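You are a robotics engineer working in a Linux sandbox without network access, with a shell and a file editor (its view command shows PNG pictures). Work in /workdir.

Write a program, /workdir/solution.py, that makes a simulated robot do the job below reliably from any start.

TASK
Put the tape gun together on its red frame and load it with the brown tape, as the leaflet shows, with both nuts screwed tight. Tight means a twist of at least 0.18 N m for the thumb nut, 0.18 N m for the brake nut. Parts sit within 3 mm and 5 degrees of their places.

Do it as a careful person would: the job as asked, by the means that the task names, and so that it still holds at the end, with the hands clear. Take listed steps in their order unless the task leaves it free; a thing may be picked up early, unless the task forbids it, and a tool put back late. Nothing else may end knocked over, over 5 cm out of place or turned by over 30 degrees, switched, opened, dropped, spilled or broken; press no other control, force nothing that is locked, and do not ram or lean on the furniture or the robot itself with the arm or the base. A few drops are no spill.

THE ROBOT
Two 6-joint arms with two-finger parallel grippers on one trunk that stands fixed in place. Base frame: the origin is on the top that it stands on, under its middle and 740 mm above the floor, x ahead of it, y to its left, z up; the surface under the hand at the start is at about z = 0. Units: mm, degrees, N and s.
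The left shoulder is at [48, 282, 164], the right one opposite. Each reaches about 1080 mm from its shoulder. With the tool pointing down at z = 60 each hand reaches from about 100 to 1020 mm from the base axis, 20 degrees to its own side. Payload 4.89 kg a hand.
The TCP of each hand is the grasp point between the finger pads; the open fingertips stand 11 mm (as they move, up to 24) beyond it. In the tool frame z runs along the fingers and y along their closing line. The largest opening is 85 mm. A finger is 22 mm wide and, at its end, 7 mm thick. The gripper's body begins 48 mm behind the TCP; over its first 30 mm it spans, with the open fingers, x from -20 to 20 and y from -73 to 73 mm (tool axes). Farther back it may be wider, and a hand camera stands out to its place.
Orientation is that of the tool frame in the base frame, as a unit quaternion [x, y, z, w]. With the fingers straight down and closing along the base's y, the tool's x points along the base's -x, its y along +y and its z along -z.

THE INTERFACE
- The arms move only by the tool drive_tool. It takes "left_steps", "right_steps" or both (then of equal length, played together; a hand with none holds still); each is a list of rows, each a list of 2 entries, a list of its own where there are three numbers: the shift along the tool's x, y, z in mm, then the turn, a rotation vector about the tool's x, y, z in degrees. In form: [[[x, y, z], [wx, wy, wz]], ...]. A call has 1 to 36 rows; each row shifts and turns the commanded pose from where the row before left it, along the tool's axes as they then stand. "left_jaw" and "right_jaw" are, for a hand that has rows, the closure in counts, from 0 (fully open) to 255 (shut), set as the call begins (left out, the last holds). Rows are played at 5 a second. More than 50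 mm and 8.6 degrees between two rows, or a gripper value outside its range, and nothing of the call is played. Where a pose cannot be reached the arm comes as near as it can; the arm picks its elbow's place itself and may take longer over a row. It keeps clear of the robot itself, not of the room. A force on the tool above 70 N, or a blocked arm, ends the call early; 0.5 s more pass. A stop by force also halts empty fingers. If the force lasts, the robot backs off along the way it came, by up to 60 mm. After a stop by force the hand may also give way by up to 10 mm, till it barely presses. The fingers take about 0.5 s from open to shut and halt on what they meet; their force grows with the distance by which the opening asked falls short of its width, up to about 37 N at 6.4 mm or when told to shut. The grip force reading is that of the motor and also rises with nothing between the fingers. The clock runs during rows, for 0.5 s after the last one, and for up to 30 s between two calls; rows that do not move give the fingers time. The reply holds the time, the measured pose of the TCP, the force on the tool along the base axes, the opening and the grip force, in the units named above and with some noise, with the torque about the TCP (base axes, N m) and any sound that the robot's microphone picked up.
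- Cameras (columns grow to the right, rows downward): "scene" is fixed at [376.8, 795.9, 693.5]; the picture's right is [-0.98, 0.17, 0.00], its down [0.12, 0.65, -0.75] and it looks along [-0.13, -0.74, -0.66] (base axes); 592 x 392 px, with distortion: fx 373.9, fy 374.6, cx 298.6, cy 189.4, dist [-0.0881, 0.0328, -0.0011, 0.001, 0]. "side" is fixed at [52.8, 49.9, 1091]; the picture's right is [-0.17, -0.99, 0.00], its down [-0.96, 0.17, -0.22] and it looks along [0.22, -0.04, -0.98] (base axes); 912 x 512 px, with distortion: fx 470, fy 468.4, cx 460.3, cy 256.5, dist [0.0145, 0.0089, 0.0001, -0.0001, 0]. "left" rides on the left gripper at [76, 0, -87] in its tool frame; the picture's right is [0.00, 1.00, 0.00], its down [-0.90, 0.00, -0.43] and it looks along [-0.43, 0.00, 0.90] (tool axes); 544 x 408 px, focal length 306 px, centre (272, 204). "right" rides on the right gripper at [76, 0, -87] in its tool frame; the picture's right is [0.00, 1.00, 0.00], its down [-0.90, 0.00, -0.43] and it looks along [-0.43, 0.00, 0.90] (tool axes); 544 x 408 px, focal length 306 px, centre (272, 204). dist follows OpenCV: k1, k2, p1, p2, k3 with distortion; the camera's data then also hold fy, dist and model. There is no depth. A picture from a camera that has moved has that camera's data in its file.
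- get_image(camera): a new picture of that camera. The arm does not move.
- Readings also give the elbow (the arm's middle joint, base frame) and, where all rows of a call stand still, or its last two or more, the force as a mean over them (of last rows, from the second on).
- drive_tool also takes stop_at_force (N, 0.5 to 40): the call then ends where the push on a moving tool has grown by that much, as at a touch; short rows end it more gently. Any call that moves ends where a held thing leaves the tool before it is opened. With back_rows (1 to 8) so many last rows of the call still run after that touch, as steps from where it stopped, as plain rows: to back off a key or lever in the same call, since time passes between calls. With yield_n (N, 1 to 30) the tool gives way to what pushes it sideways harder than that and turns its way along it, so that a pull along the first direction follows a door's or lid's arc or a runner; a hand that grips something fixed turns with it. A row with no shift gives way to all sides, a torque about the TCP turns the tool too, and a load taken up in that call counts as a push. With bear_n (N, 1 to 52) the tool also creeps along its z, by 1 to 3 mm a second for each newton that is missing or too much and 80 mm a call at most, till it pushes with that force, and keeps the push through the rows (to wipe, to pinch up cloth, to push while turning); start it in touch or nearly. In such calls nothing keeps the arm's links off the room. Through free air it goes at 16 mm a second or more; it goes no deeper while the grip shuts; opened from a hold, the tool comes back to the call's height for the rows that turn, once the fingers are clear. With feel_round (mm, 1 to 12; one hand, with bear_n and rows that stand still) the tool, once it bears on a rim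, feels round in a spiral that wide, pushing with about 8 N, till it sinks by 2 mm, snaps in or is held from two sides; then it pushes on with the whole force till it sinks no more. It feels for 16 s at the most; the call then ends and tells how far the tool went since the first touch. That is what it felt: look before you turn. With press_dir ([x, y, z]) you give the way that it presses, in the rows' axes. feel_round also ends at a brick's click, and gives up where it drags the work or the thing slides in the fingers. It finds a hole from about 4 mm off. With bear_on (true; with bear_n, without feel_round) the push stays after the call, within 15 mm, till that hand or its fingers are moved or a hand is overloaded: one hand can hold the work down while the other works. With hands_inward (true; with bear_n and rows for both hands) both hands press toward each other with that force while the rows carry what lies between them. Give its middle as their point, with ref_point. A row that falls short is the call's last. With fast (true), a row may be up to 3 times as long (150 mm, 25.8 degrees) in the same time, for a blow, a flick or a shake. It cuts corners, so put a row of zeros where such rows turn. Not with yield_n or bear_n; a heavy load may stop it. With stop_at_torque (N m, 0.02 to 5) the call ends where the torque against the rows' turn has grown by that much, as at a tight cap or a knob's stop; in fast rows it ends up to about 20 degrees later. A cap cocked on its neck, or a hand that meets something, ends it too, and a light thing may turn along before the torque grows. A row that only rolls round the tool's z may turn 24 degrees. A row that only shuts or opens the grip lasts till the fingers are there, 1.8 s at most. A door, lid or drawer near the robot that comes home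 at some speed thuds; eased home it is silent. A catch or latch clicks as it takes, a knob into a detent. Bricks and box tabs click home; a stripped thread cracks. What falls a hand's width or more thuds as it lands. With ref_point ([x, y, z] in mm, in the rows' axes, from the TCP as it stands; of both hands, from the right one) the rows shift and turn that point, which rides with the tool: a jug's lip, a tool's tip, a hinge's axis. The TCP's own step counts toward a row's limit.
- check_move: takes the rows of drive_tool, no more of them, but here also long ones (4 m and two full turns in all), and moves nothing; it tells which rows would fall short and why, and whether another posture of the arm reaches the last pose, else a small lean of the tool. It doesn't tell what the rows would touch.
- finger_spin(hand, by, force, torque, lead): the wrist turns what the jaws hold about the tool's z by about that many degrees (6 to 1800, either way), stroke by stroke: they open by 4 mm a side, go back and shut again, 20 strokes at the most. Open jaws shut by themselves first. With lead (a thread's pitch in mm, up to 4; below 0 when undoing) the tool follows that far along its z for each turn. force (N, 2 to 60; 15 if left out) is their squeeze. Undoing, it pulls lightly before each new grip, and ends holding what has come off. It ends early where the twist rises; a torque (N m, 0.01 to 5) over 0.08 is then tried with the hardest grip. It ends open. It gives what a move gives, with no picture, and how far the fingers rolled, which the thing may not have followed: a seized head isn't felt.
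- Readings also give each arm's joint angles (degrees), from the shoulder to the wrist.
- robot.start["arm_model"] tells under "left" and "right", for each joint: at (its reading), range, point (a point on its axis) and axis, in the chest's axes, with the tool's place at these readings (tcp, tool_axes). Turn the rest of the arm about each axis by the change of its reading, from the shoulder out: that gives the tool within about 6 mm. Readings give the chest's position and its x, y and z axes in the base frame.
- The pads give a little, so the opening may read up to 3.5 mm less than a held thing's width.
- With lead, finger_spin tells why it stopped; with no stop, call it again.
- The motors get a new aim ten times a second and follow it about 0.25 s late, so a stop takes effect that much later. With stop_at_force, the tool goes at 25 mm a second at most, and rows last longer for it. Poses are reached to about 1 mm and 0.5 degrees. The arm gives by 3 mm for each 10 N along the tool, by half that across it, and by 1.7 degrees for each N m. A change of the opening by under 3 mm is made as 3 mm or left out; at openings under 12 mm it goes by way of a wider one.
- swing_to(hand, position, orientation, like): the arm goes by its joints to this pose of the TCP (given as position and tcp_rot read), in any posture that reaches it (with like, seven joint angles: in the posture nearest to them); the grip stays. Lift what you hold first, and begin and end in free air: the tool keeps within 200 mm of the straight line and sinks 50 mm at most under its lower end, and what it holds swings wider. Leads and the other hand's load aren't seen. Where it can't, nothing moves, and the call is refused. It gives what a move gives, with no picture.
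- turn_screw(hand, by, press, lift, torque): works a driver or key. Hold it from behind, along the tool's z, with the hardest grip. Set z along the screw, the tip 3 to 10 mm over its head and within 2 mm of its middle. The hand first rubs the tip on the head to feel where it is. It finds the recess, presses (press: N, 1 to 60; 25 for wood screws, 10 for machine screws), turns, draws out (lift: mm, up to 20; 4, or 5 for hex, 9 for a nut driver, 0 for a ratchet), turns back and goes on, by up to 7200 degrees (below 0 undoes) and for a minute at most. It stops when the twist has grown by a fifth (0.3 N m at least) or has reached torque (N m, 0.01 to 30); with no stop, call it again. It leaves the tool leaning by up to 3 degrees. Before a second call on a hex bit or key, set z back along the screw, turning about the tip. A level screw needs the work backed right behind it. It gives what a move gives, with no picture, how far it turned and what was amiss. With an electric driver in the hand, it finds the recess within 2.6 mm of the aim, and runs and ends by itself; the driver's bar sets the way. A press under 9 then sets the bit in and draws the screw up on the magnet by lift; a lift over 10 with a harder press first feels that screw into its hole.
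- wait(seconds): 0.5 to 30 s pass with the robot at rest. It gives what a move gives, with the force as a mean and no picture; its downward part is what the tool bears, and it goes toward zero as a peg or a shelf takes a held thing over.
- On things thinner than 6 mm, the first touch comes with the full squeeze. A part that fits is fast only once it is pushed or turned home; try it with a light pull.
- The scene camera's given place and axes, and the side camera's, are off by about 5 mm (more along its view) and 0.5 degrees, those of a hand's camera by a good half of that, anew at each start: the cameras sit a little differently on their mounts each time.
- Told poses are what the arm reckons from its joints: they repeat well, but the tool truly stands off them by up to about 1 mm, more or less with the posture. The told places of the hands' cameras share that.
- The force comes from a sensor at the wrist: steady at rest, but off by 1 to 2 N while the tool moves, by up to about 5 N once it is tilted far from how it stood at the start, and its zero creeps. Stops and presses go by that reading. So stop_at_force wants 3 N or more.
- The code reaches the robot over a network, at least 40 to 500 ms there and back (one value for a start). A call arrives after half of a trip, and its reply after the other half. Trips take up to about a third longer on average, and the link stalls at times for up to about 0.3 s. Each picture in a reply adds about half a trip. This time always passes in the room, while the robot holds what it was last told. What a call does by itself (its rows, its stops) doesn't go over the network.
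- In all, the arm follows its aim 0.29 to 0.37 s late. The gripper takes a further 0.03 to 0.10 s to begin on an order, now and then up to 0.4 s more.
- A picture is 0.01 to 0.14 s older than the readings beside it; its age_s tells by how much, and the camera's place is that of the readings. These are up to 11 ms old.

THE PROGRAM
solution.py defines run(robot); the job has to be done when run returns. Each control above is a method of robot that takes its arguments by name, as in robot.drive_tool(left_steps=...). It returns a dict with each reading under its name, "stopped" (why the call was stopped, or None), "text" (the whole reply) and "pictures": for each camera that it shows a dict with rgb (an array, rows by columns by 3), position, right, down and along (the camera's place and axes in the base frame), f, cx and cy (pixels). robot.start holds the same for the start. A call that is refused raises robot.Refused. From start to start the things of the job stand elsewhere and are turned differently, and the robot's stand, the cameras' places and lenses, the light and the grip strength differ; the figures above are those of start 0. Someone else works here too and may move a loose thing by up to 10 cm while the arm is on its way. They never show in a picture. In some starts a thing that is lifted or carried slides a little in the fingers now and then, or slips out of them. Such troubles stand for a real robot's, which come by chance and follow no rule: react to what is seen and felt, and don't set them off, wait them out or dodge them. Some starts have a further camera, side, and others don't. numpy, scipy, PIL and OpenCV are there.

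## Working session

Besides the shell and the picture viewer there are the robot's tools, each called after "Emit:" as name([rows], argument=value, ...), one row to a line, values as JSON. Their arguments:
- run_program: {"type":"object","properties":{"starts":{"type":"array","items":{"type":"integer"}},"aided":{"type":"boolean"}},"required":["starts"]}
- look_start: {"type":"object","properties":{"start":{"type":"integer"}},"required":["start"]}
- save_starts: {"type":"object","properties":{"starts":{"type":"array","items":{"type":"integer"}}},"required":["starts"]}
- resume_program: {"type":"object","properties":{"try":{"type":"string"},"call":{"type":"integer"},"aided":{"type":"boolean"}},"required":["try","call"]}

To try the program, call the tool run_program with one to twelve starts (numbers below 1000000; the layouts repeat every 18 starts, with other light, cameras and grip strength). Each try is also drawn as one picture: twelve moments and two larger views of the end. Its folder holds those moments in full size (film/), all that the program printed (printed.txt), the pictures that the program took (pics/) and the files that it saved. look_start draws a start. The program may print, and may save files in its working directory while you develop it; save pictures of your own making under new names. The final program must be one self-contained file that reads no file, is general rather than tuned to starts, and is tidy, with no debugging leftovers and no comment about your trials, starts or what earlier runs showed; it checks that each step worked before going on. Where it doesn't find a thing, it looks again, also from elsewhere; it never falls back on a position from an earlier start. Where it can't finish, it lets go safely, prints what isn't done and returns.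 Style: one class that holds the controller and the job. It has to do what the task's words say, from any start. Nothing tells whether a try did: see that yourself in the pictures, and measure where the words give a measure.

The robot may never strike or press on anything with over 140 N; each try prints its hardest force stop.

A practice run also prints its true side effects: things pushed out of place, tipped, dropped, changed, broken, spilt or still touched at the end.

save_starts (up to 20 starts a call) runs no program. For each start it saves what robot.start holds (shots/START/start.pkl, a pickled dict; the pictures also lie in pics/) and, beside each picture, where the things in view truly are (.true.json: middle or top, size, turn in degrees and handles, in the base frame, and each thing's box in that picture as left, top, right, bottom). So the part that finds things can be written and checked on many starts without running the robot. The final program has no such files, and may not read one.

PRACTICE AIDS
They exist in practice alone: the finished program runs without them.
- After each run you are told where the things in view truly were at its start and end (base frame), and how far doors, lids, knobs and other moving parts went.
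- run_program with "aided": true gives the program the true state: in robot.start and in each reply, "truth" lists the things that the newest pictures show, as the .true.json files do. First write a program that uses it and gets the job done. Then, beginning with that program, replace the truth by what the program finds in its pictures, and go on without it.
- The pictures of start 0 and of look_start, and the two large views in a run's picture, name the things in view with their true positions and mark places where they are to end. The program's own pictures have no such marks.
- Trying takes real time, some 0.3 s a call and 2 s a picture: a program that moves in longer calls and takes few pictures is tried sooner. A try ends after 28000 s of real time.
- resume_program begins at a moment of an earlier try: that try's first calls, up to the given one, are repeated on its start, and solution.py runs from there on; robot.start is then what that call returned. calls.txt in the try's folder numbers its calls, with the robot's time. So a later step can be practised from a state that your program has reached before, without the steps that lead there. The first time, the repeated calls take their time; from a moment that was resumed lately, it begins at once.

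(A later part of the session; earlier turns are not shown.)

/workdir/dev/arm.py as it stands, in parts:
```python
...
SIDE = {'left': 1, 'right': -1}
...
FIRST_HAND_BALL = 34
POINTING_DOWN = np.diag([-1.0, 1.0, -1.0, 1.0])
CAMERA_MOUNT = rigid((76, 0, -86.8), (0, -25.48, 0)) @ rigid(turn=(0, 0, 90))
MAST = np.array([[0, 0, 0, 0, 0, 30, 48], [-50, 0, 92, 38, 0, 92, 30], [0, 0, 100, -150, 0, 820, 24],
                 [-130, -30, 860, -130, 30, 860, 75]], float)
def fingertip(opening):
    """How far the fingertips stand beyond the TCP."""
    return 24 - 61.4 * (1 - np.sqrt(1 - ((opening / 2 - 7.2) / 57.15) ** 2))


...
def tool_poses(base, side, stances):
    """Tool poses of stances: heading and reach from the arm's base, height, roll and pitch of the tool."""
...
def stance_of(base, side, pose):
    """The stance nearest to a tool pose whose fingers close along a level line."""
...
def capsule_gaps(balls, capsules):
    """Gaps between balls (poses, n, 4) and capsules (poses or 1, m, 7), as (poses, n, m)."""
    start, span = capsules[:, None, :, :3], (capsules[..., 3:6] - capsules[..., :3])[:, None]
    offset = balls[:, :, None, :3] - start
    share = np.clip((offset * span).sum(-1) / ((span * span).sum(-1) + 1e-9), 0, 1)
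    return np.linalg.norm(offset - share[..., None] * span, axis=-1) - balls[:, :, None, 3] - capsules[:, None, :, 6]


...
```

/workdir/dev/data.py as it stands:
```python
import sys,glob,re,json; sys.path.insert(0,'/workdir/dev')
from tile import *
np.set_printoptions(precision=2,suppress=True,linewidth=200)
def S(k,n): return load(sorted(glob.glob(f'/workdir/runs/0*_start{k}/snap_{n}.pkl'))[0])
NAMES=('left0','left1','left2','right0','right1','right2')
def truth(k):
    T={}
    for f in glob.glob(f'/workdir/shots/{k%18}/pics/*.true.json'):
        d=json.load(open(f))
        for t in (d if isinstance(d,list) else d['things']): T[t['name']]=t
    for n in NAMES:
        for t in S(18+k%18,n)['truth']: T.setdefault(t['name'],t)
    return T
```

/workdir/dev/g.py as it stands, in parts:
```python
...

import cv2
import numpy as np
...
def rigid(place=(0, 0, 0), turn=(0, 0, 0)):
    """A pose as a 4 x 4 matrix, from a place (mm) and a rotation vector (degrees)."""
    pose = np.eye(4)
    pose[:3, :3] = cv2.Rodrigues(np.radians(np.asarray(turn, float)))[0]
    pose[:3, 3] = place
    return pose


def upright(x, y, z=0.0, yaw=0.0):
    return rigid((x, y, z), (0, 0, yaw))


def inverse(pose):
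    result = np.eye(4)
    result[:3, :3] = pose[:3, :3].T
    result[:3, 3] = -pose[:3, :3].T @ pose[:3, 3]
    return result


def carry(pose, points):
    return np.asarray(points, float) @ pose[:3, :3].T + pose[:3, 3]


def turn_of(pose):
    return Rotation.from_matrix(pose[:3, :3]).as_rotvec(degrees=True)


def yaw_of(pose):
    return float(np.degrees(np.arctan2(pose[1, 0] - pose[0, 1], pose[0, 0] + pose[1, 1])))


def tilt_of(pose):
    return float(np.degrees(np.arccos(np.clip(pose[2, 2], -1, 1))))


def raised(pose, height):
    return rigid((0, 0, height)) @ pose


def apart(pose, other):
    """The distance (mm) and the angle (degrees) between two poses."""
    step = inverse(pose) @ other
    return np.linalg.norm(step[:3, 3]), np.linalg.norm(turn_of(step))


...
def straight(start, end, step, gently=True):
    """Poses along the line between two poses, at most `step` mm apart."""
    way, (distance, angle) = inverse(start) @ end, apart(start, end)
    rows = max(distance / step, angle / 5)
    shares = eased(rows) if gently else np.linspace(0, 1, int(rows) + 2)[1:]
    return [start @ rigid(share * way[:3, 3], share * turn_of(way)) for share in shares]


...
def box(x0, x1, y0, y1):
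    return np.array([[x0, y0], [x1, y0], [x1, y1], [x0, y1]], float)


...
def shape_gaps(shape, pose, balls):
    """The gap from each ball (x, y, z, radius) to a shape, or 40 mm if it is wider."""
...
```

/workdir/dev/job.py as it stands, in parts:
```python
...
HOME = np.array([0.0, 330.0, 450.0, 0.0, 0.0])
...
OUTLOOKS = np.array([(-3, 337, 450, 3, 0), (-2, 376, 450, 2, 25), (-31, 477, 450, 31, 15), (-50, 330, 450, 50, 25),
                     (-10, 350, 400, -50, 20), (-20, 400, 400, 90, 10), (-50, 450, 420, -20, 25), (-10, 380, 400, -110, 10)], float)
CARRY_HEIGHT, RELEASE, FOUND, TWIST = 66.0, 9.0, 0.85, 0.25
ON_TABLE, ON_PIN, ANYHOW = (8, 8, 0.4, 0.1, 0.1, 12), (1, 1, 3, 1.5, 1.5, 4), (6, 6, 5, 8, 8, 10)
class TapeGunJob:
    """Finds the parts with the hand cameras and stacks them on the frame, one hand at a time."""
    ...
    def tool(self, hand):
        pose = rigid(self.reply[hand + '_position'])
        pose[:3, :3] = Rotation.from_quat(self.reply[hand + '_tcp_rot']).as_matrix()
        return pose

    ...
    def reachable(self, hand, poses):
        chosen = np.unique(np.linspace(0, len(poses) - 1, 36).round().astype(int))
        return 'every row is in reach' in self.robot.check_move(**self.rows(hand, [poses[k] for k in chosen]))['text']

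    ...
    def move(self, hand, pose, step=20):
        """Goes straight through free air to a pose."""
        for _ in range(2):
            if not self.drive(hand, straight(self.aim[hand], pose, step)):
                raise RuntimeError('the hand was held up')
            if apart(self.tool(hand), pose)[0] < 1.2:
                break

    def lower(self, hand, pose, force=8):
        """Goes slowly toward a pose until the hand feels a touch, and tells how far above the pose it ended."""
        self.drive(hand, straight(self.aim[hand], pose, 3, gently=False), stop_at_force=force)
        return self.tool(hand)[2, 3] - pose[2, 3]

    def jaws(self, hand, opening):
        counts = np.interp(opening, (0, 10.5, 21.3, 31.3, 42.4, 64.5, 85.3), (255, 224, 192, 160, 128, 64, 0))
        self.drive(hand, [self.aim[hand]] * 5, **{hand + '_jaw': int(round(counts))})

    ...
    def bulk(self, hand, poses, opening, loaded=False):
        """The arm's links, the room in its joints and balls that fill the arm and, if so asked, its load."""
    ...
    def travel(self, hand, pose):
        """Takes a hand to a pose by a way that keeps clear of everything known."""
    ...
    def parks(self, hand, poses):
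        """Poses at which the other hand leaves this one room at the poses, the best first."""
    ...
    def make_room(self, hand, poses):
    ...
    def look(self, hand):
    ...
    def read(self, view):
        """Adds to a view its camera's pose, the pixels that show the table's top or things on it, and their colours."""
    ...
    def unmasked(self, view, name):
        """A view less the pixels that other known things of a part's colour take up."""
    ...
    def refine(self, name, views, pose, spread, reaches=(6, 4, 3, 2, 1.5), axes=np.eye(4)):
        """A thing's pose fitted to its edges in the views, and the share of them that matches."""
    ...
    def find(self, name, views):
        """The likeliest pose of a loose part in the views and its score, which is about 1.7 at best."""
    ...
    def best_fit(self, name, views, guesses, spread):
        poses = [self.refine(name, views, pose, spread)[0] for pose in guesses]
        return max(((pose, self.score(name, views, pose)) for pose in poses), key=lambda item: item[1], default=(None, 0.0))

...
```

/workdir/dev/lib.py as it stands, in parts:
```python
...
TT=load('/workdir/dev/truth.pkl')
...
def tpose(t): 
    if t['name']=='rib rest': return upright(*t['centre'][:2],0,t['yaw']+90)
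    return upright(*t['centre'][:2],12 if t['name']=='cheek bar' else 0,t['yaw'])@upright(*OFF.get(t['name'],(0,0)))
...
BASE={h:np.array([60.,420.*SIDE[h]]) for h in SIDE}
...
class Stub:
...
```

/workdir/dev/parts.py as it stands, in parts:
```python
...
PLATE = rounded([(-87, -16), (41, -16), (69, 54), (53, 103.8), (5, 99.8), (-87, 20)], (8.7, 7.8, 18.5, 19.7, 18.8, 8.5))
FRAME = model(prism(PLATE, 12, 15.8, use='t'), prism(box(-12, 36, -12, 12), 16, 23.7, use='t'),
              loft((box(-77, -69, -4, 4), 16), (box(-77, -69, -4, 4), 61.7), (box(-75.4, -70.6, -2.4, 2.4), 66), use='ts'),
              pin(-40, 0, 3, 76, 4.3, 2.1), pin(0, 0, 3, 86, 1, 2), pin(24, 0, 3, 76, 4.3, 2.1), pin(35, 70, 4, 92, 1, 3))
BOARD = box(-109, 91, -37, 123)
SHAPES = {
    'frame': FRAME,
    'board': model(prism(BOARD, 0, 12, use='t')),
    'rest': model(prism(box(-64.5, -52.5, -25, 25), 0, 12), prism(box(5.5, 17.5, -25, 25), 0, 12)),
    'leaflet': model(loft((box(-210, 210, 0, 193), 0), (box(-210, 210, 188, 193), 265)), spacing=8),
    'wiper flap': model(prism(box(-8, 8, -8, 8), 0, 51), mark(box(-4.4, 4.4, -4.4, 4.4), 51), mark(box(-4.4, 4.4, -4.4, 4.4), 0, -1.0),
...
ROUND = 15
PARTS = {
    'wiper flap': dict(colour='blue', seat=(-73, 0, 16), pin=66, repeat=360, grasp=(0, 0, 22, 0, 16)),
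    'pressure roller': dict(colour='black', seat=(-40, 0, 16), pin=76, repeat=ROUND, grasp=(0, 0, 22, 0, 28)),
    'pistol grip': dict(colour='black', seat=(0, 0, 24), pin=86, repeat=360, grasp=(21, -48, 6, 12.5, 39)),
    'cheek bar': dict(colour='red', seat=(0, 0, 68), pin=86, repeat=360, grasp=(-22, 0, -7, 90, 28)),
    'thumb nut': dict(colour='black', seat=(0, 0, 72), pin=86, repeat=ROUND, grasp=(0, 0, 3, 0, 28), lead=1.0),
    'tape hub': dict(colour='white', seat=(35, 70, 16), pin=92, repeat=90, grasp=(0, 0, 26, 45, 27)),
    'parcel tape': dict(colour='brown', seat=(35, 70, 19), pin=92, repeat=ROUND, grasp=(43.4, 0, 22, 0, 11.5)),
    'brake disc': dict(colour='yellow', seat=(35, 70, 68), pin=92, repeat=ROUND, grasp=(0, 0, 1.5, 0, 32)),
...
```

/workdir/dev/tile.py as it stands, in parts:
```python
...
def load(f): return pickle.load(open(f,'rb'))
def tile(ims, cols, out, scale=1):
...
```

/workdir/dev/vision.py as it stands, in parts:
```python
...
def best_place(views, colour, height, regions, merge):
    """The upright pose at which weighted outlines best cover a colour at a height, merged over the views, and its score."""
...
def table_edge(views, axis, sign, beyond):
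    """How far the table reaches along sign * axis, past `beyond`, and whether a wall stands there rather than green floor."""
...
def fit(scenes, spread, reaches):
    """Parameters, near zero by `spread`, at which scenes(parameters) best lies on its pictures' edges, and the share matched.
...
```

```bash
cd /workdir; cat >> dev/job.py <<'E'

    def viewpoints(self, hand, point, distance):
        """Clear tool poses from which a hand's camera shows a point, in the order of their roll."""
        behind = rigid((distance * 0.225 - 76, 0, 87 - distance * 0.975))
        poses = np.array([upright(*point, yaw) @ POINTING_DOWN @ rigid(turn=(0, pitch, 0)) @ behind
                          for yaw in range(-180, 180, 20) for pitch in (0, 22, -15)])
        links, room, balls = self.bulk(hand, poses, 85)
        poses = poses[(self.room(hand, links, room, balls) > 15) & (self.gaps(balls) > 20)]
        return sorted(poses, key=lambda pose: stance_of(self.base[hand], SIDE[hand], pose)[3])

    def look_from(self, hand, pose):
        self.make_room(hand, [pose])
        self.travel(hand, pose)
        return self.look(hand)

    def outlooks(self, stances):
        """Views of the table from each of the stances that the hands can get to."""
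        for hand, side in SIDE.items():
            for pose in tool_poses(self.base[hand], side, stances * (side, 1, 1, side, 1)):
                try:
                    if self.room(hand, *self.bulk(hand, pose[None], 85))[0] > 0:
                        yield self.look_from(hand, pose)
                except RuntimeError:
                    continue

    # ------------------------------------------------------------ getting to know the table

    def survey(self):
        for hand in SIDE:
            self.travel(hand, tool_poses(self.base[hand], SIDE[hand], HOME)[0])
        views = []
        for stances in np.split(OUTLOOKS, 2):
            views += self.outlooks(stances)
            frame, score = best_place(views, 'red', 16, [(PLATE, 1), (BOARD, -1)], np.ma.mean)
            if score > 0.35:
                break
        else:
            raise RuntimeError('the red frame is nowhere to be seen')
        leaflet, score = best_place(views, 'any', 0, LEAFLET_FRONT, np.ma.min)
        if score > 0.55:
            self.places['leaflet'] = leaflet
        views = [self.read(view) for view in views]
        self.edges = [(axis, sign, *table_edge(views, axis, sign, sign * frame[axis, 3] + 150))
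                      for axis, sign in ((0, 1), (1, 1), (1, -1))]
        self.places['frame'] = self.places['board'] = self.refine('frame', views, frame, ON_TABLE, (8, 6, 4, 3, 2))[0]
        for hand in reversed(SIDE):
            self.calibrate(hand, [view for view in views if view['hand'] == hand])
        views = [self.read(view) for view in views]
        for name in sorted(PARTS, key=lambda name: -SHAPES[name]['radius']):
            pose, score = self.find(name, views)
            if score > FOUND:
                self.note(name, pose)

    def calibrate(self, hand, far_views):
        """Finds how a hand's camera sits on its mount, from views of the bare frame from several sides."""
        poses, views = self.viewpoints(hand, carry(self.places['frame'], (-10, 30, 45)), 240), list(far_views)
        self.make_room(hand, poses)
        for k in np.linspace(0, len(poses) - 1, 5).round().astype(int):
            try:
                self.travel(hand, poses[k])
                views.append(self.look(hand))
            except RuntimeError:
                continue
        frame = self.places['frame']

        def scenes(values):
            mount, place = CAMERA_MOUNT @ rigid(values[:3], values[3:6]), frame @ upright(*values[6:10])
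            return [(view, FRAME, inverse(rigid(sway) @ view['tool'] @ mount) @ place, [(view['fingers'], inverse(mount))])
                    for view, sway in zip(views, values[10:].reshape(-1, 3))]

        spread = [3, 3, 4, 0.4, 0.4, 0.4, 5, 5, 0.5, 2] + [0.3] * 3 * len(views)
        values, matched = fit(scenes, spread, (10, 8, 6, 4, 3, 2, 1.5, 1.5))
        if matched < 0.4:
            raise RuntimeError(f'the {hand} camera does not show the frame well enough')
        self.mount[hand] = CAMERA_MOUNT @ rigid(values[:3], values[3:6])
        self.places['frame'] = self.places['board'] = frame @ upright(*values[6:10])

    def note(self, name, pose):
        self.places[name] = pose
        if name == 'cheek bar' and abs(pose[2, 3] - 12) < 3 and tilt_of(pose) < 4:
            self.places['rest'] = raised(pose, -12)

    def follow_frame(self, view):
        """Brings the frame and what is on it up to date, as the hand that took the view has them."""
        frame, matched = self.refine('frame', [view], self.places['frame'], (0.7, 0.7, 0.3, 0.05, 0.05, 0.4), (4, 3, 2, 1.5))
        if matched > 0.3:
            shift = frame @ inverse(self.places['frame'])
            self.places.update({name: shift @ self.places[name] for name in ('frame', *self.done)})

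    def sight(self, name, view):
        """Finds a loose part in a close view, near where it was or wherever it is now, and tells whether it shows."""
        known = self.places.pop(name)
        centre = rigid(SHAPES[name]['centre'])
        guesses = [known] + [known @ centre @ upright(0, 0, 0, 180) @ inverse(centre)] * (PARTS[name]['repeat'] == 360)
        found = [self.best_fit(name, [self.unmasked(view, name)], guesses, ON_TABLE), self.find(name, [view])]
        pose, score = max(found, key=lambda item: item[1] + 0.02 * (item is found[0]))
        if score > FOUND:
            self.note(name, nearest_twin(name, pose, known))
        return score > FOUND

    def search(self, name):
        """Looks for a part all over the table."""
        for stances in np.split(OUTLOOKS, 2):
            pose, score = self.find(name, list(self.outlooks(stances)))
            if score > FOUND:
                return self.note(name, pose)
        raise RuntimeError('it is nowhere to be seen')

    # ------------------------------------------------------------ choosing a grasp

    def seat(self, name):
        return self.places['frame'] @ rigid(PARTS[name]['seat'])

    def station_costs(self, hand, poses, rise, openings, ignore):
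        """How awkward it is to come straight down to each tool pose and to work the jaws there; infinite if it cannot be done."""
        lines = np.array([raised(pose, height) for pose in poses for height in (0, 14, 32, rise)])
        links, room, balls = self.bulk(hand, lines, openings[0])
        spare, gaps = self.room(hand, links, room, balls), self.gaps(balls, ignore[:-1])
        shut = self.bulk(hand, lines, openings[1])[2]
        gaps = np.min([gaps, self.gaps(shut, ignore), 12 * (shut[..., 2] - shut[..., 3]).min(1)], 0)
        spare, gaps = spare.reshape(-1, 4).min(1), gaps.reshape(-1, 4).min(1)
        rolls = np.array([stance_of(self.base[hand], SIDE[hand], pose)[3] for pose in poses])
        barred = [any(other == hand and np.hypot(*(pose - spot)[:2, 3]) < 25 and apart(pose, spot)[1] < 12
                      for other, spot in self.barred) for pose in poses]
        costs = 3 * np.maximum(10 - gaps, 0) + 0.6 * np.maximum(35 - spare, 0) + 0.05 * np.abs(rolls)
        return np.where((spare < 0) | (gaps < 0.5) | barred, np.inf, costs)

    def plans(self, name, goal, turns, pitches):
        """Ways to take a part and stand it at `goal`, turned by one of the turns: cost, hand, grasp, opening and final pose."""
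        part, plans = PARTS[name], []
        width, twins = part['grasp'][4], [upright(0, 0, 0, turn) for turn in range(0, 360, part['repeat'])]
        for hand, pitch, flip in itertools.product(SIDE, pitches, (0, 180)):
            grasp = grasp_pose(name, flip, pitch)
            places = [goal @ upright(0, 0, 0, turn) for turn in turns]
            there = self.station_costs(hand, [place @ grasp for place in places], 90, (width + RELEASE, width), (name, None))
            for opening in (width + 22, width + 11) if np.isfinite(there.min()) else ():
                here = self.station_costs(hand, [self.places[name] @ twin @ grasp for twin in twins], 100, (opening, width), (name,))
                for k in np.argsort(here)[:3]:
                    cost = here[k] + there.min() + 0.6 * abs(pitch) + (width + 22 - opening) * 1.8
                    plans.append((cost, hand, twins[k] @ grasp, opening, places[there.argmin()] @ inverse(twins[k])))
        return sorted((plan for plan in plans if np.isfinite(plan[0])), key=lambda plan: plan[0])

    def free_spots(self, name):
        """Places on the table with much room all round, the nearest to a part first."""
        spots = np.array([(x, y, 10, 0) for x in range(160, 560, 40) for y in range(-320, 321, 40)], float)
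        clear = np.min([np.linalg.norm(spots[:, :2] - base, axis=1) - 290 for base in self.base.values()] +
                       [distance - sign * spots[:, axis] - 130 for axis, sign, distance, _ in self.edges], 0) > 0
        spots[:, 3] = SHAPES[name]['radius']
        gaps = np.min([shape_gaps(SHAPES[other], pose, spots) for other, pose in self.places.items() if other != name], 0)
        costs = np.linalg.norm(spots[:, :2] - self.places[name][:2, 3], axis=1) - 10 * gaps
        return [rigid((x, y, 0)) @ rigid(-SHAPES[name]['centre'] * (1, 1, 0))
                for x, y in spots[clear & (gaps > 5)][np.argsort(costs[clear & (gaps > 5)])][:, :2]]

    def choose(self, name):
        """The best way to take a part to its seat or, failing that, to a handier spot; and which of the two it is."""
        part = PARTS[name]
        tries = [(self.seat(name), part['repeat'], (0,), True)]
        tries += [(self.seat(name), part['repeat'], (-12, 12, -24, 24), True)] * ('lead' not in part)
        tries += [(spot, ROUND, (0, -15, 15, -30, 30, -45, 45), False) for spot in self.free_spots(name)[:12:4]]
        for goal, repeat, pitches, final in tries:
            for _, hand, grasp, opening, place in self.plans(name, goal, range(0, 360, repeat), pitches)[:20]:
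                stations = [raised(pose @ grasp, height) for pose in (self.places[name], place) for height in (0, 110)]
                if self.parks(hand, stations):
                    return {'hand': hand, 'grasp': grasp, 'opening': opening, 'place': place, 'final': final, 'stations': stations}
        raise RuntimeError('no hand can get at it')

    # ------------------------------------------------------------ handling a part

    def approach(self, name):
        """Brings a hand over a part and sees that it is still there; returns the plan for it."""
        for _ in range(4):
            plan, known = self.choose(name), self.places[name]
            hand, pose = plan['hand'], self.places[name] @ plan['grasp']
            self.make_room(hand, plan['stations'])
            self.jaws(hand, 85)
            top = carry(known, SHAPES[name]['corners'])[:, 2].max()
            self.travel(hand, raised(pose, max(top + 35, CARRY_HEIGHT + 15) + 24 - pose[2, 3]))
            if not self.sight(name, self.look(hand)):
                raise RuntimeError('it is not where it was')
            if np.abs(carry(self.places[name] - known, SHAPES[name]['corners'])).max() < 5:
                return plan
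        raise RuntimeError('it does not stay in one place')

    def pick_up(self, name, plan):
        hand, width, pose = plan['hand'], PARTS[name]['grasp'][4], self.places[name] @ plan['grasp']
        over = raised(pose, self.aim[hand][2, 3] - pose[2, 3])
        if not self.reachable(hand, [over, *straight(over, pose, 20)]):
            self.barred.append((hand, pose))
            raise RuntimeError('the hand cannot go down to it')
        self.jaws(hand, plan['opening'])
        self.move(hand, over)
        if self.lower(hand, pose) > 2.5:
            raise RuntimeError('the fingers met something on the way down')
        self.jaws(hand, 0)
        if abs(self.opening(hand) - width) > 4:
            raise RuntimeError('the fingers did not close on it as they should')
        held = inverse(self.tool(hand)) @ self.places.pop(name)
        held[1, 3] = inverse(plan['grasp'])[1, 3]
        self.load[hand] = name, held
        self.rise(hand)

    def rise(self, hand):
        """Goes straight up until the fingers and their load are above whatever stands near them."""
        balls = self.bulk(hand, self.tool(hand)[None], self.opening(hand), loaded=True)[2][0, FIRST_HAND_BALL:]
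        floor, lowest = CARRY_HEIGHT, (balls[:, 2] - balls[:, 3]).min()
        for name, pose in self.places.items():
            if name != 'leaflet' and shape_gaps(SHAPES[name], pose, balls).min() < 20:
                floor = max(floor, carry(pose, SHAPES[name]['corners'])[:, 2].max() + 14)
        if lowest < floor:
            self.move(hand, raised(self.aim[hand], floor - lowest), 14)

    def check_load(self, hand, view):
        """Measures how a part sits in the fingers."""
        name, held = self.load[hand]
        pose, matched = self.refine(name, [view], view['tool'] @ held, (3, 0.4, 3, 0.5, 5, 0.8), (8, 6, 4, 3, 2, 1.5), view['tool'])
        if matched > 0.3:
            self.load[hand] = name, nearest_twin(name, inverse(view['tool']) @ pose, held)

    def put_on_pin(self, name, hand, turn):
        """Threads a held part onto its pin as far as it goes, and lets go of it."""
        part = PARTS[name]
        clear = part['pin'] - part['seat'][2] + 8

        def target():
            return self.seat(name) @ turn @ inverse(self.load[hand][1])

        self.travel(hand, raised(target(), clear + 8))
        for nudge in ((0, 0), (0, 0), (1.5, 0), (-1.5, 0), (0, 1.5), (0, -1.5)):
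            for _ in range(3):
                view = self.look(hand)
                self.check_load(hand, view)
                self.follow_frame(view)
                over = rigid((*nudge, clear)) @ target()
                miss = over[:3, 3] - self.tool(hand)[:3, 3]
                settled = np.hypot(*miss[:2]) < 2 and apart(over, self.tool(hand))[1] < 2
                self.move(hand, over)
                if settled:
                    break
            short = self.lower(hand, raised(over, -clear - 1.5)) - 1.5
            if short < min(8, clear - 12):
                return self.let_go(hand, name)
            self.move(hand, raised(over, 4))
        raise RuntimeError('it does not go onto its pin')

    def let_go(self, hand, name):
        self.move(hand, raised(self.tool(hand), 0.8))
        self.places[name] = self.tool(hand) @ self.load.pop(hand)[1]
        self.jaws(hand, self.opening(hand) + RELEASE)

    def put_down(self, name, hand, place):
        pose = place @ inverse(self.load[hand][1])
        self.travel(hand, raised(pose, CARRY_HEIGHT + 8))
        self.check_load(hand, self.look(hand))
        pose = place @ inverse(self.load[hand][1])
        self.move(hand, raised(pose, 60))
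        self.lower(hand, raised(pose, -4), force=6)
        self.let_go(hand, name)
        self.rise(hand)

    def screw_down(self, name, hand):
        """Turns the nut that is between the open fingers until it is tight."""
        shallow = self.places[name][2, 3] + 8 + fingertip(PARTS[name]['grasp'][4]) - self.tool(hand)[2, 3]
        self.move(hand, raised(self.aim[hand], max(shallow, 0)))
        start = self.tool(hand)[2, 3]
        for _ in range(6):
            self.reply = self.robot.finger_spin(hand=hand, by=1800, force=15, torque=TWIST, lead=PARTS[name]['lead'])
            self.aim[hand] = self.tool(hand)
            if self.reply['stopped']:
                break
        self.places[name] = raised(self.places[name], self.tool(hand)[2, 3] - start)
        if 'twist' not in (self.reply['stopped'] or ''):
            raise RuntimeError('it does not tighten')

    def inspect(self, name, hand):
        """Looks at a part that was just let go on the frame and tells how far it is above its seat."""
        self.rise(hand)
        self.jaws(hand, 85)
        view = self.look(hand)
        self.follow_frame(view)
        pose, score = self.best_fit(name, [view], [self.seat(name) @ turn_toward(self.seat(name), self.places[name]), self.places[name]], ON_PIN)
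        self.places[name] = pose
        return (inverse(self.seat(name)) @ pose)[2, 3]

    def transfer(self, name):
        plan = self.approach(name)
        hand = plan['hand']
        self.pick_up(name, plan)
        if not plan['final']:
            self.put_down(name, hand, plan['place'])
            return False
        self.put_on_pin(name, hand, turn_toward(self.seat(name), plan['place']))
        if 'lead' in PARTS[name]:
            self.screw_down(name, hand)
        self.inspect(name, hand)
        return True

    def recover(self, name):
        for hand in SIDE:
            if hand in self.load:
                self.rise(hand)
                self.places[name] = self.tool(hand) @ self.load[hand][1]
                spot = self.free_spots(name)[0]
                turn = turn_toward(spot, self.places.pop(name))
                self.put_down(name, hand, spot @ turn)
            elif self.tool(hand)[2, 3] < 200:
                self.jaws(hand, self.opening(hand) + RELEASE)
                self.rise(hand)

    def install(self, name):
        for _ in range(8):
            try:
                if name not in self.places:
                    self.search(name)
                if self.transfer(name):
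                    return self.done.append(name)
            except RuntimeError as setback:
                print(f'The {name}: {setback}.')
                self.recover(name)
        raise RuntimeError(f'the {name} could not be fitted')

    def run(self):
        try:
            self.survey()
            for name in PARTS:
                self.install(name)
        except (RuntimeError, self.robot.Refused) as trouble:
            print(f'Stopped: {trouble}. Not done: {", ".join(name for name in PARTS if name not in self.done)}.')
        for hand in sorted(SIDE, key=lambda hand: self.tool(hand)[2, 3])[:1]:
            self.travel(hand, tool_poses(self.base[hand], SIDE[hand], HOME)[0])


def run(robot):
    TapeGunJob(robot).run()
E
cat >> dev/parts.py <<'E'
LEAFLET_FRONT = [(box(-210, 210, 0, 50), 1), (box(-210, 210, -14, -2), -0.5), (box(210, 240, 0, 25), -0.4), (box(-240, -210, 0, 25), -0.4)]


def grasp_pose(name, flip, pitch):
    """The tool's pose in a part's frame."""
    x, y, tips, direction, width = PARTS[name]['grasp']
    lean = np.sin(np.radians(pitch))
    pads = upright(x, y, tips + 5 * abs(lean), direction - 90 + flip) @ POINTING_DOWN @ rigid(turn=(0, pitch, 0))
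    return pads @ rigid((6 * np.sign(lean), 0, -fingertip(width)))


def turn_toward(pose, other):
    """The turn about a pose's own z that brings it nearest to another."""
    return upright(0, 0, 0, yaw_of(inverse(pose) @ other))


def nearest_twin(name, pose, like):
    """Of the poses in which a part looks the same, the one nearest to `like`."""
    repeat, yaw = PARTS[name]['repeat'], yaw_of(inverse(pose) @ like)
    return pose @ upright(0, 0, 0, yaw if repeat == ROUND else repeat * round(yaw / repeat))
E
sed -i 's/^import cv2$/import itertools\n\nimport cv2/' dev/g.py
sed -i 's/^CARRY_HEIGHT = 66.0/CARRY_HEIGHT, RELEASE, FOUND, TWIST = 66.0, 9.0, 0.85, 0.25/' dev/job.py
cat > dev/log.py <<'E'

# ---- development wrapper
import pickle as _pk, time as _tm
np.set_printoptions(precision=1,suppress=True,linewidth=200)
_OFF={'wiper flap':(1,-21.8),'pistol grip':(-20.5,54),'cheek bar':(23.5,0),'tape gun frame':(9,-43.3),'leaflet':(0,-96.5)}
_LOG=open('log.txt','w')
def _f(a):
    if isinstance(a,np.ndarray) and a.shape==(4,4): return '<%.1f %.1f %.1f y%.1f t%.1f>'%(*a[:3,3],yaw_of(a) if a[2,2]>-.3 else np.degrees(np.arctan2(-a[0,1],a[1,1])),min(tilt_of(a),180-tilt_of(a)) if a[2,2]<-.3 else tilt_of(a))
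    if isinstance(a,dict): return 'view' if 'rgb' in a else '{'+' '.join(f'{k}:{_f(v)}' for k,v in a.items() if k!='stations')+'}'
    if isinstance(a,(list,tuple)): return f'[{len(a)}]' if len(a)>6 or (isinstance(a,list) and len(a)>2) else '('+' '.join(_f(x) for x in a)+')'
    if isinstance(a,(float,np.floating)): return '%.2f'%a
    if isinstance(a,np.ndarray) and a.size>8: return f'arr{a.shape}'
    return str(a)
class _Spy:
    def __init__(s,r): s.r=r; s.start=r.start; s.Refused=r.Refused; s.n=0; s.truth=None; s.t=0
    def __getattr__(s,k):
        def call(**a):
            q=getattr(s.r,k)(**a); s.n+=1; s.t=q.get('time',s.t)
            if k=='get_image': s.truth=q.get('truth')
            extra=[l for l in q['text'].split('\n') if l.startswith(('heard','stopped','fingers rolled')) or 'short' in l]
            if extra:
                h='left' if 'left_steps' in a or a.get('hand')=='left' else 'right'
                _w(f"   ! {k} {h} {q.get(h+'_position')} F{q.get(h+'_force')} w{q.get(h+'_grip_width')} "+' / '.join(extra)[:260])
            return q
        return call
def _w(t): _LOG.write(f'{_J.robot.n:4d} {_J.robot.t:5.0f} {t}\n'); _LOG.flush()
_depth=[0]
def _wrap(name,pre=False):
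    fn=getattr(TapeGunJob,name)
    def g(s,*a,**k):
        head='  '*_depth[0]+name+' '+' '.join(_f(x) for x in a)
        if pre: _w(head+' ...')
        _depth[0]+=1
        try: r=fn(s,*a,**k)
        except Exception as e: _w(head+f' RAISED {e}'); raise
        finally: _depth[0]-=1
        if not pre or r is not None: _w(head+' -> '+_f(r))
        return r
    setattr(TapeGunJob,name,g)
for _n in ('install','approach','pick_up','put_on_pin','put_down','screw_down','recover','search','calibrate','inspect'): _wrap(_n,True)
for _n in ('choose','travel','lower','find','best_fit','sight','let_go','check_load','note'): _wrap(_n)
_look=TapeGunJob.look; _cnt=[0]
def _l(s,h):
    v=_look(s,h); _cnt[0]+=1; v['n']=_cnt[0]
    _pk.dump(dict(view={k:v[k] for k in v if k not in('image','edges','colours','free')},places=dict(s.places),load=dict(s.load),mount=dict(s.mount),edges=s.edges,done=list(s.done),truth=s.robot.truth,reply={k:x for k,x in s.reply.items() if k not in('pictures','text','truth')}),open(f'v{_cnt[0]:03d}.pkl','wb'))
    _w('  '*_depth[0]+f'look v{_cnt[0]:03d} {h} {_f(v["tool"])} w{s.opening(h)}'); return v
TapeGunJob.look=_l
_cl=TapeGunJob.check_load
def _c(s,h,v):
    a=s.load[h][1]; r=_cl(s,h,v); b=s.load[h][1]; c=SHAPES[s.load[h][0]]['centre']
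    _w('  '*_depth[0]+f'  in hand: shift {carry(b,c)-carry(a,c)} turn {turn_of(b@inverse(a))}'); return r
TapeGunJob.check_load=_c
def run(robot):
    global _J
    _J=TapeGunJob(_Spy(robot)); t=_tm.process_time()
    try: _J.run()
    finally: _w('end'); print('done',len(_J.done),'time',_J.robot.t,'cpu',round(_tm.process_time()-t))
E
cat > dev/build.sh <<'E'
#!/bin/bash
cd /workdir; cat dev/g.py dev/arm.py dev/parts.py dev/vision.py dev/job.py "$@" > solution.py; python3 -m py_compile solution.py
E
chmod +x dev/build.sh; dev/build.sh dev/log.py
python3 - <<'E'
import sys,time; sys.path.insert(0,'/workdir/dev')
from lib import *
print(tool_poses(BASE['left'],1,OUTLOOKS)[:,:3,3])
for n in ('brake disc',):
    for p in (-30,30): g=grasp_pose(n,0,p); print(p,carry(g,[[11,0,fingertip(32)],[-11,0,fingertip(32)]]))
for k in range(18):
    j=TapeGunJob(Stub()); T=TT[k]; F=tpose(T['tape gun frame']); c=T['tape gun frame']['centre']; t=time.time()
    j.places={'frame':F,'board':F,'leaflet':tpose(T['leaflet'])}
    j.edges=[(0,1,c[0]+300,True),(1,1,c[1]+604,False),(1,-1,-c[1]+580,True)]
    for n in PARTS: j.note(n,tpose(T[n]))
    o=f'{k}'
    for n in PARTS:
        try:
            p=j.choose(n); st=stance_of(j.base[p['hand']],SIDE[p['hand']],p['stations'][0]); o+=f" |{n.split()[1][:4]} {p['hand'][0]} r{st[3]:.0f}"+(f' p{st[4]:.0f}' if abs(st[4])>1 else '')+('' if p['final'] else ' STAGE')+('' if p['opening']>PARTS[n]['grasp'][4]+20 else ' n')
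        except RuntimeError as e: o+=f' |{n} NONE'
        j.places[n]=j.seat(n)
    print(o,round(time.time()-t))
E
```

```text
[[389.53 268.55 450.  ]
 [431.09 272.96 450.  ]
 [399.85  59.47 450.  ]
 [169.47  81.07 450.  ]
 [381.41 227.26 400.  ]
 [390.05 157.27 400.  ]
 [246.6  -10.85 420.  ]
 [410.96 222.05 400.  ]]
-30 [[ -0.     4.33   1.5 ]
 [  0.   -14.72  12.5 ]]
30 [[-0.   14.72 12.5 ]
 [ 0.   -4.33  1.5 ]]
0 |flap r r-34 |roll r r-2 |grip l r-21 |bar r r58 |nut l r4 |hub l r-17 |tape l r0 p24 |disc l r-40 |nut l r6 2
1 |flap r r-35 p30 STAGE |roll l r3 |grip l r-45 |bar r r33 |nut l r15 |hub l r34 |tape r r19 p24 |disc l r2 |nut l r-2 2
2 |flap l r-97 |roll l r2 |grip r r-135 |bar l r-80 |nut l r-6 |hub l r-97 |tape l r6 p24 |brake disc NONE |nut l r-2 6
3 |flap r r11 |roll l r5 |grip l r32 |bar r r28 |nut l r1 |hub r r110 |tape l r-6 p-24 |disc l r8 |nut l r-5 2
4 |flap r r93 |roll l r-1 |grip r r-20 |bar l r-37 |nut r r3 |hub r r11 |tape l r-4 p-24 |disc l r5 |nut l r-6 2
5 |flap l r24 |roll r r-1 |grip r r-32 |bar r r34 |nut r r58 p-30 STAGE |hub l r27 |tape l r0 p-24 |disc l r7 |nut l r-1 3
6 |flap r r31 |roll l r4 |grip r r7 |bar r r28 |nut l r-1 |hub l r-19 p-24 |tape l r2 p-24 |disc l r7 |nut l r-69 p-30 STAGE 3
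7 |flap l r-2 |roll l r7 |grip r r68 |bar r r59 |nut l r6 |hub l r-14 |tape l r-1 p24 |disc l r-6 |nut r r-1 2
8 |flap l r-60 |roll l r93 p24 |grip r r83 |bar l r-46 |nut l r-0 |hub l r44 |tape l r-6 p-24 |disc l r1 |nut l r4 2
9 |flap r r-45 |roll r r7 |grip r r-143 |bar r r34 |nut r r-3 |hub l r1 |tape l r-2 p-24 |disc l r-6 |nut l r6 2
10 |flap r r90 |roll l r4 |grip r r47 |bar l r-61 |nut l r20 |hub r r41 |tape l r-3 p-24 |disc l r-7 |nut l r7 2
11 |flap r r-22 |roll r r37 p-24 |grip r r-27 |bar l r-38 |nut r r19 |hub r r94 |tape l r-2 p-24 |disc l r3 |nut l r3 2
12 |flap l r-52 |roll r r-7 |grip l r71 |bar r r32 |nut r r-25 p-45 STAGE |hub l r-15 |tape l r3 p-24 |disc r r51 |nut l r-56 3
13 |flap l r-80 |roll r r-5 |grip r r76 |bar r r9 |nut l r1 |tape hub NONE |tape l r2 p24 |disc l r7 |nut l r2 4
14 |flap r r111 |roll r r-0 |grip r r118 |bar r r61 |nut r r3 |hub l r16 |tape l r6 p-24 |disc l r-47 |nut l r-36 2
15 |flap r r4 p24 |roll r r-0 |grip l r-19 |bar l r-48 |nut r r7 |hub l r-35 |tape l r4 p-24 |disc r r-5 |nut l r-5 2
16 |flap r r-36 |roll l r5 |grip r r67 |bar l r-55 |nut l r-72 |hub l r-69 |tape l r-6 p-24 |disc l r5 |nut l r62 2
17 |flap r r24 |roll l r-5 |grip r r29 |bar r r44 |nut l r7 |hub r r8 |tape l r5 p-24 |brake disc NONE |nut l r-6 6
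```

```bash
cd /workdir; sed -i "s/grasp=(43.4, 0, 22, 0, 11.5)/grasp=(43.4, 0, 31, 0, 11.5)/" dev/parts.py; cat > /tmp/p.py <<'E'
import sys,time; sys.path.insert(0,'/workdir/dev')
from lib import *
def setup(k,upto=None):
    j=TapeGunJob(Stub()); T=TT[k]; F=tpose(T['tape gun frame']); c=T['tape gun frame']['centre']
    j.places={'frame':F,'board':F,'leaflet':tpose(T['leaflet'])}
    j.edges=[(0,1,c[0]+300,True),(1,1,c[1]+604,False),(1,-1,-c[1]+580,True)]
    for n in PARTS: j.note(n,tpose(T[n]))
    for n in PARTS:
        if n==upto or upto is None: break
        j.places[n]=j.seat(n); j.done.append(n)
    return j
if __name__=='__main__':
  for k,n in ((2,'brake disc'),(13,'tape hub'),(17,'brake disc'),(1,'wiper flap'),(5,'thumb nut'),(12,'thumb nut'),(0,'parcel tape')):
    j=setup(k,n); print(k,n,j.places[n][:3,3],j.edges[2])
    for pit in ((0,),(-24,24),(-45,45)):
        P=j.plans(n,j.seat(n),range(0,360,PARTS[n]['repeat']),pit)
        print('  ',pit,len(P),[(round(c),h,len(j.parks(h,[raised(q@g,z) for q in (j.places[n],pl) for z in (0,110)]))) for c,h,g,o,pl in P[:5]])
    for h in SIDE:
        po=np.array([j.places[n]@upright(0,0,0,t)@grasp_pose(n,0,0) for t in range(0,360,45)])
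        l,r,b=j.bulk(h,po,50); print('  ',h,j.room(h,l,r,b).round(),capsule_gaps(b,MAST[None]).min((1,2)).round(),j.gaps(b).round())
E
python3 /tmp/p.py
```

```text
2 brake disc [281.  40.   0.] (1, -1, 528.0, True)
   (0,) 0 []
   (-24, 24) 0 []
   (-45, 45) 0 []
   left [42. 42. 42. 42. 42. 42. 42. 12.] [156. 158. 144. 146. 119. 125. 144. 146.] [-17. -17. -17.   2. -17. -17. -17.   2.]
   right [24. 15. 24. 24. 24. 24. 24. 24.] [156. 158. 144. 146. 119. 125. 144. 146.] [-17. -17. -17.   2. -17. -17. -17.   2.]
13 tape hub [226. -76.   0.] (1, -1, 628.0, True)
   (0,) 0 []
   (-24, 24) 0 []
   (-45, 45) 0 []
   left [ 42.  42.  42.  42.  42.  42. -16.  42.] [110. 104.  97.  82. 110. 104. 125. 119.] [-13. -20.  -2.  -5. -13. -20.  -2.  -5.]
   right [-1. 42. 42. 42. 42. 42. 42. 42.] [110. 104.  97.  82. 110. 104. 125. 119.] [-13. -20.  -2.  -5. -13. -20.  -2.  -5.]
17 brake disc [ 288. -131.    0.] (1, -1, 678.0, True)
   (0,) 0 []
   (-24, 24) 0 []
   (-45, 45) 0 []
   left [42. 42. 42. 42. 42. -1. 42. 42.] [136. 136. 136. 136. 136. 136. 136. 136.] [-17. -11.  -1. -13. -17. -11.  -1. -13.]
   right [42. 42. 42. 42. 42. 42. 42. 14.] [182. 155. 160. 180. 182. 191. 194. 180.] [-17. -11.  -1. -13. -17. -11.  -1. -13.]
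1 wiper flap [ 96.42 -27.44   0.  ] (1, -1, 678.0, True)
   (0,) 0 []
   (-24, 24) 0 []
   (-45, 45) 8 [(68, 'right', 37), (71, 'left', 30), (86, 'left', 30), (90, 'right', 37), (100, 'right', 37)]
   left [-16. -30.  -3. -31. -16. -30.  -3.  -3.] [ -6. -20.   7. -21.  -6. -20.   7.   7.] [15.  7. -2.  9. 15.  7. -2.  9.]
   right [-16. -30.  -3. -31. -16. -30.  -3.  -3.] [ -6. -20.   7. -21.  -6. -20.   7.   7.] [15.  7. -2.  9. 15.  7. -2.  9.]
5 thumb nut [158. 325.   0.] (1, -1, 628.0, True)
   (0,) 0 []
   (-24, 24) 24 [(39, 'right', 12), (39, 'right', 12), (40, 'right', 14), (40, 'right', 14), (41, 'right', 12)]
   (-45, 45) 48 [(55, 'right', 13), (55, 'right', 13), (55, 'right', 13), (55, 'right', 13), (55, 'right', 15)]
   left [-108. -108. -108. -108. -108. -108. -108. -108.] [64. 64. 64. 64. 64. 64. 64. 64.] [12. 12. 12. 12. 12. 12. 12. 12.]
   right [-42. -23. -22. -14. -12. -23. -22. -46.] [35. 35. 35. 35. 35. 35. 35. 35.] [12. 12. 12. 12. 12. 12. 12. 12.]
12 thumb nut [263. -49.   0.] (1, -1, 578.0, True)
   (0,) 0 []
   (-24, 24) 0 []
   (-45, 45) 8 [(78, 'right', 38), (78, 'right', 38), (85, 'right', 38), (85, 'right', 38), (98, 'right', 38)]
   left [ 42.  42.  42. -10.  42.  42.  42.  42.] [ 98. 132. 128. 143. 138. 141. 128. 129.] [ -5.   5. -15. -15.  -5.   5. -15. -15.]
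   right [42. 42. 42. 42. 42.  3. 42. 42.] [ 98. 132. 128. 143. 138. 141. 128. 129.] [ -5.   5. -15. -15.  -5.   5. -15. -15.]
0 parcel tape [ 340. -230.    0.] (1, -1, 578.0, True)
   (0,) 24 [(23, 'left', 14), (23, 'left', 15), (23, 'right', 38), (23, 'left', 15), (24, 'left', 14)]
   (-24, 24) 48 [(36, 'left', 14), (36, 'left', 17), (36, 'left', 16), (36, 'left', 14), (36, 'left', 17)]
   (-45, 45) 48 [(73, 'left', 16), (74, 'left', 17), (74, 'left', 19), (74, 'right', 35), (74, 'left', 19)]
   left [42. 42. 42. 42. 42. 22. 42. 42.] [128. 133. 130. 120. 106.  99. 103. 116.] [16. 16. 16. 16. 16. 16. 16. 16.]
   right [ 42.  42.  42.  42.  31.  29. -19.  42.] [189. 191. 193. 192. 190. 188. 188. 188.] [16. 16. 16. 16. 16. 16. 16. 16.]
```

```bash
cd /workdir; python3 - <<'E'
s=open('dev/job.py').read()
s=s.replace("""        gaps = np.min([shape_gaps(SHAPES[other], pose, spots) for other, pose in self.places.items() if other != name], 0)
""","""        things = [*self.places.items(), *((other, raised(self.seat(other), 1 - PARTS[other]['seat'][2])) for other in PARTS)]
        gaps = np.min([shape_gaps(SHAPES[other], pose, spots) for other, pose in things if pose is not self.places[name]], 0)
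""")
s=s.replace('''    def choose(self, name):
        """The best way to take a part to its seat or, failing that, to a handier spot; and which of the two it is."""''','''    def obstacle(self, name):
        """A loose part that has to be set aside because this one, on its way to its seat, would touch it or shut it in."""
        places, seat = self.places, self.seat(name)
        for other in [other for other in PARTS if other in places and other not in (name, *self.done)]:
            points = carry(places[other], SHAPES[other]['points'])
            balls = np.c_[points[:, :2], np.tile((seat[2, 3] + 2, 0), (len(points), 1))]
            gap = shape_gaps(SHAPES[name], seat, balls).min()
            if gap < 22 and points[:, 2].max() > seat[2, 3] - 5:
                return other
            if gap < 40:
                self.places = {**places, name: seat}
                plans = self.plans(other, self.seat(other), range(0, 360, PARTS[other]['repeat']), (0,))
                self.places = places
                if not plans or plans[0][0] > 50:
                    return other
        return None

    def choose(self, name, aside):
        """The best way to take a part to its seat or, failing that or if it is to go aside, to a handier spot."""''')
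s=s.replace("""        tries = [(self.seat(name), part['repeat'], (0,), True)]
        tries += [(self.seat(name), part['repeat'], (-12, 12, -24, 24), True)] * ('lead' not in part)
        tries += [(spot, ROUND, (0, -15, 15, -30, 30, -45, 45), False) for spot in self.free_spots(name)[:12:4]]
""","""        leans = [] if aside else [(0,)] if 'lead' in part else [(0,), (-12, 12, -24, 24)]
        tries = [(self.seat(name), part['repeat'], pitches, True) for pitches in leans]
        tries += [(spot, ROUND, pitches, False) for pitches in ((0,), (-15, 15, -30, 30, -45, 45)) for spot in self.free_spots(name)[:9:4]]
""")
s=s.replace("def approach(self, name):","def approach(self, name, aside):").replace("self.choose(name), self","self.choose(name, aside), self")
s=s.replace("""    def transfer(self, name):
        plan = self.approach(name)""","""    def transfer(self, name, aside=False):
        plan = self.approach(name, aside)""")
s=s.replace("""    def recover(self, name):
        for hand in SIDE:
            if hand in self.load:
""","""    def recover(self):
        for hand in SIDE:
            if hand in self.load:
                name = self.load[hand][0]
""")
s=s.replace("""                if self.transfer(name):
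                    return""","""                obstacle = self.obstacle(name)
                if self.transfer(obstacle or name, aside=bool(obstacle)):
                    return""").replace("self.recover(name)","self.recover()")
open('dev/job.py','w').write(s)
E
cat > /tmp/p2.py <<'E'
import sys; sys.path.insert(0,'/tmp')
from p import *
for k in range(18):
    j=setup(k); o=f'{k}'
    for n in PARTS:
        for it in range(4):
          try:
            ob=j.obstacle(n); m=ob or n
            p=j.choose(m,bool(ob)); st=stance_of(j.base[p['hand']],SIDE[p['hand']],p['stations'][0]); j.places[m]=p['place']
            if abs(st[4])>1 or not p['final'] or p['opening']<PARTS[m]['grasp'][4]+20: o+=f" |{m} {p['hand'][0]} p{st[4]:.0f} o{p['opening']-PARTS[m]['grasp'][4]:.0f}"+('' if p['final'] else f" ->{p['place'][:2,3].round()}")
            if p['final']: break
          except RuntimeError as e: o+=f' |{m} NONE'; break
        j.places[n]=j.seat(n); j.done.append(n)
    print(o)
E
python3 /tmp/p2.py; dev/build.sh dev/log.py
```

```text
0
1 |wiper flap r p30 o22 ->[160. -22.]
2 |brake disc l p0 o22 ->[280. 120.]
3
4
5 |tape hub l p0 o22 ->[160. -40.] |thumb nut r p-30 o22 ->[200. 160.]
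6 |tape hub l p-24 o22 |brake nut l p-30 o22 ->[ 320. -280.]
7
8 |pressure roller l p24 o22
9
10
11 |pressure roller r p-24 o22
12 |thumb nut l p0 o22 ->[200. -40.]
13 |tape hub l p0 o22 ->[160. 120.]
14
15 |wiper flap r p24 o22
16
17 |brake disc r p0 o22 ->[ 200. -120.]
```

Emit:
run_program(starts=[18], aided=true)

```text
start 18: the program ran to its end; ended at 850 s after 447 calls; force stops 0; side effects: none; picture: runs/011_start18/film.png
truly, at the start (base frame, mm): wiper flap middle [187.0, 236.0, 26.0], turned -56.0 degrees; pressure roller middle [285.0, 187.0, 26.0], turned 101.0 degrees; pistol grip middle [438.0, 417.0, 22.0], turned -104.0 degrees; cheek bar middle [416.0, 241.0, 14.0], turned -71.0 degrees; tape hub middle [207.0, 96.0, 26.0], turned -15.0 degrees; parcel tape middle [340.0, -230.0, 24.0], turned 1.0 degrees; brake disc middle [228.0, -349.0, 5.0], turned -93.0 degrees; thumb nut middle [225.0, -199.0, 8.0], turned -59.0 degrees; brake nut middle [323.0, -376.0, 8.0], turned 48.0 degrees; leaflet middle [578.0, 8.0, 133.0], turned -89.0 degrees; rib rest middle [416.0, 241.0, 6.0], turned 19.0 degrees; tape gun frame middle [381.0, 2.0, 52.0], turned -90.0 degrees
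truly, at the end (base frame, mm): wiper flap middle [360.0, 65.0, 42.0], turned -91.0 degrees; pressure roller middle [338.0, 31.0, 42.0], turned 135.0 degrees; pistol grip middle [283.0, -28.0, 45.0], turned -90.0 degrees; cheek bar middle [337.0, 15.0, 70.0], turned -91.0 degrees; tape hub middle [207.0, 96.0, 26.0], turned -15.0 degrees; parcel tape middle [340.0, -230.0, 24.0], turned 1.0 degrees; brake disc middle [228.0, -349.0, 5.0], turned -93.0 degrees; thumb nut middle [337.0, -8.0, 80.0], turned 165.0 degrees; brake nut middle [323.0, -376.0, 8.0], turned 48.0 degrees; rib rest middle [416.0, 241.0, 6.0], turned 19.0 degrees
The thumb nut: it does not tighten.
The thumb nut: it is not where it was.
The thumb nut: it does not tighten.
The thumb nut: it is not where it was.
The thumb nut: it does not tighten.
The thumb nut: it is not where it was.
The thumb nut: there is no clear way.
Stopped: the thumb nut could not be fitted. Not done: thumb nut, tape hub, parcel tape, brake disc, brake nut.
done 4 time 849.5 cpu 39
```

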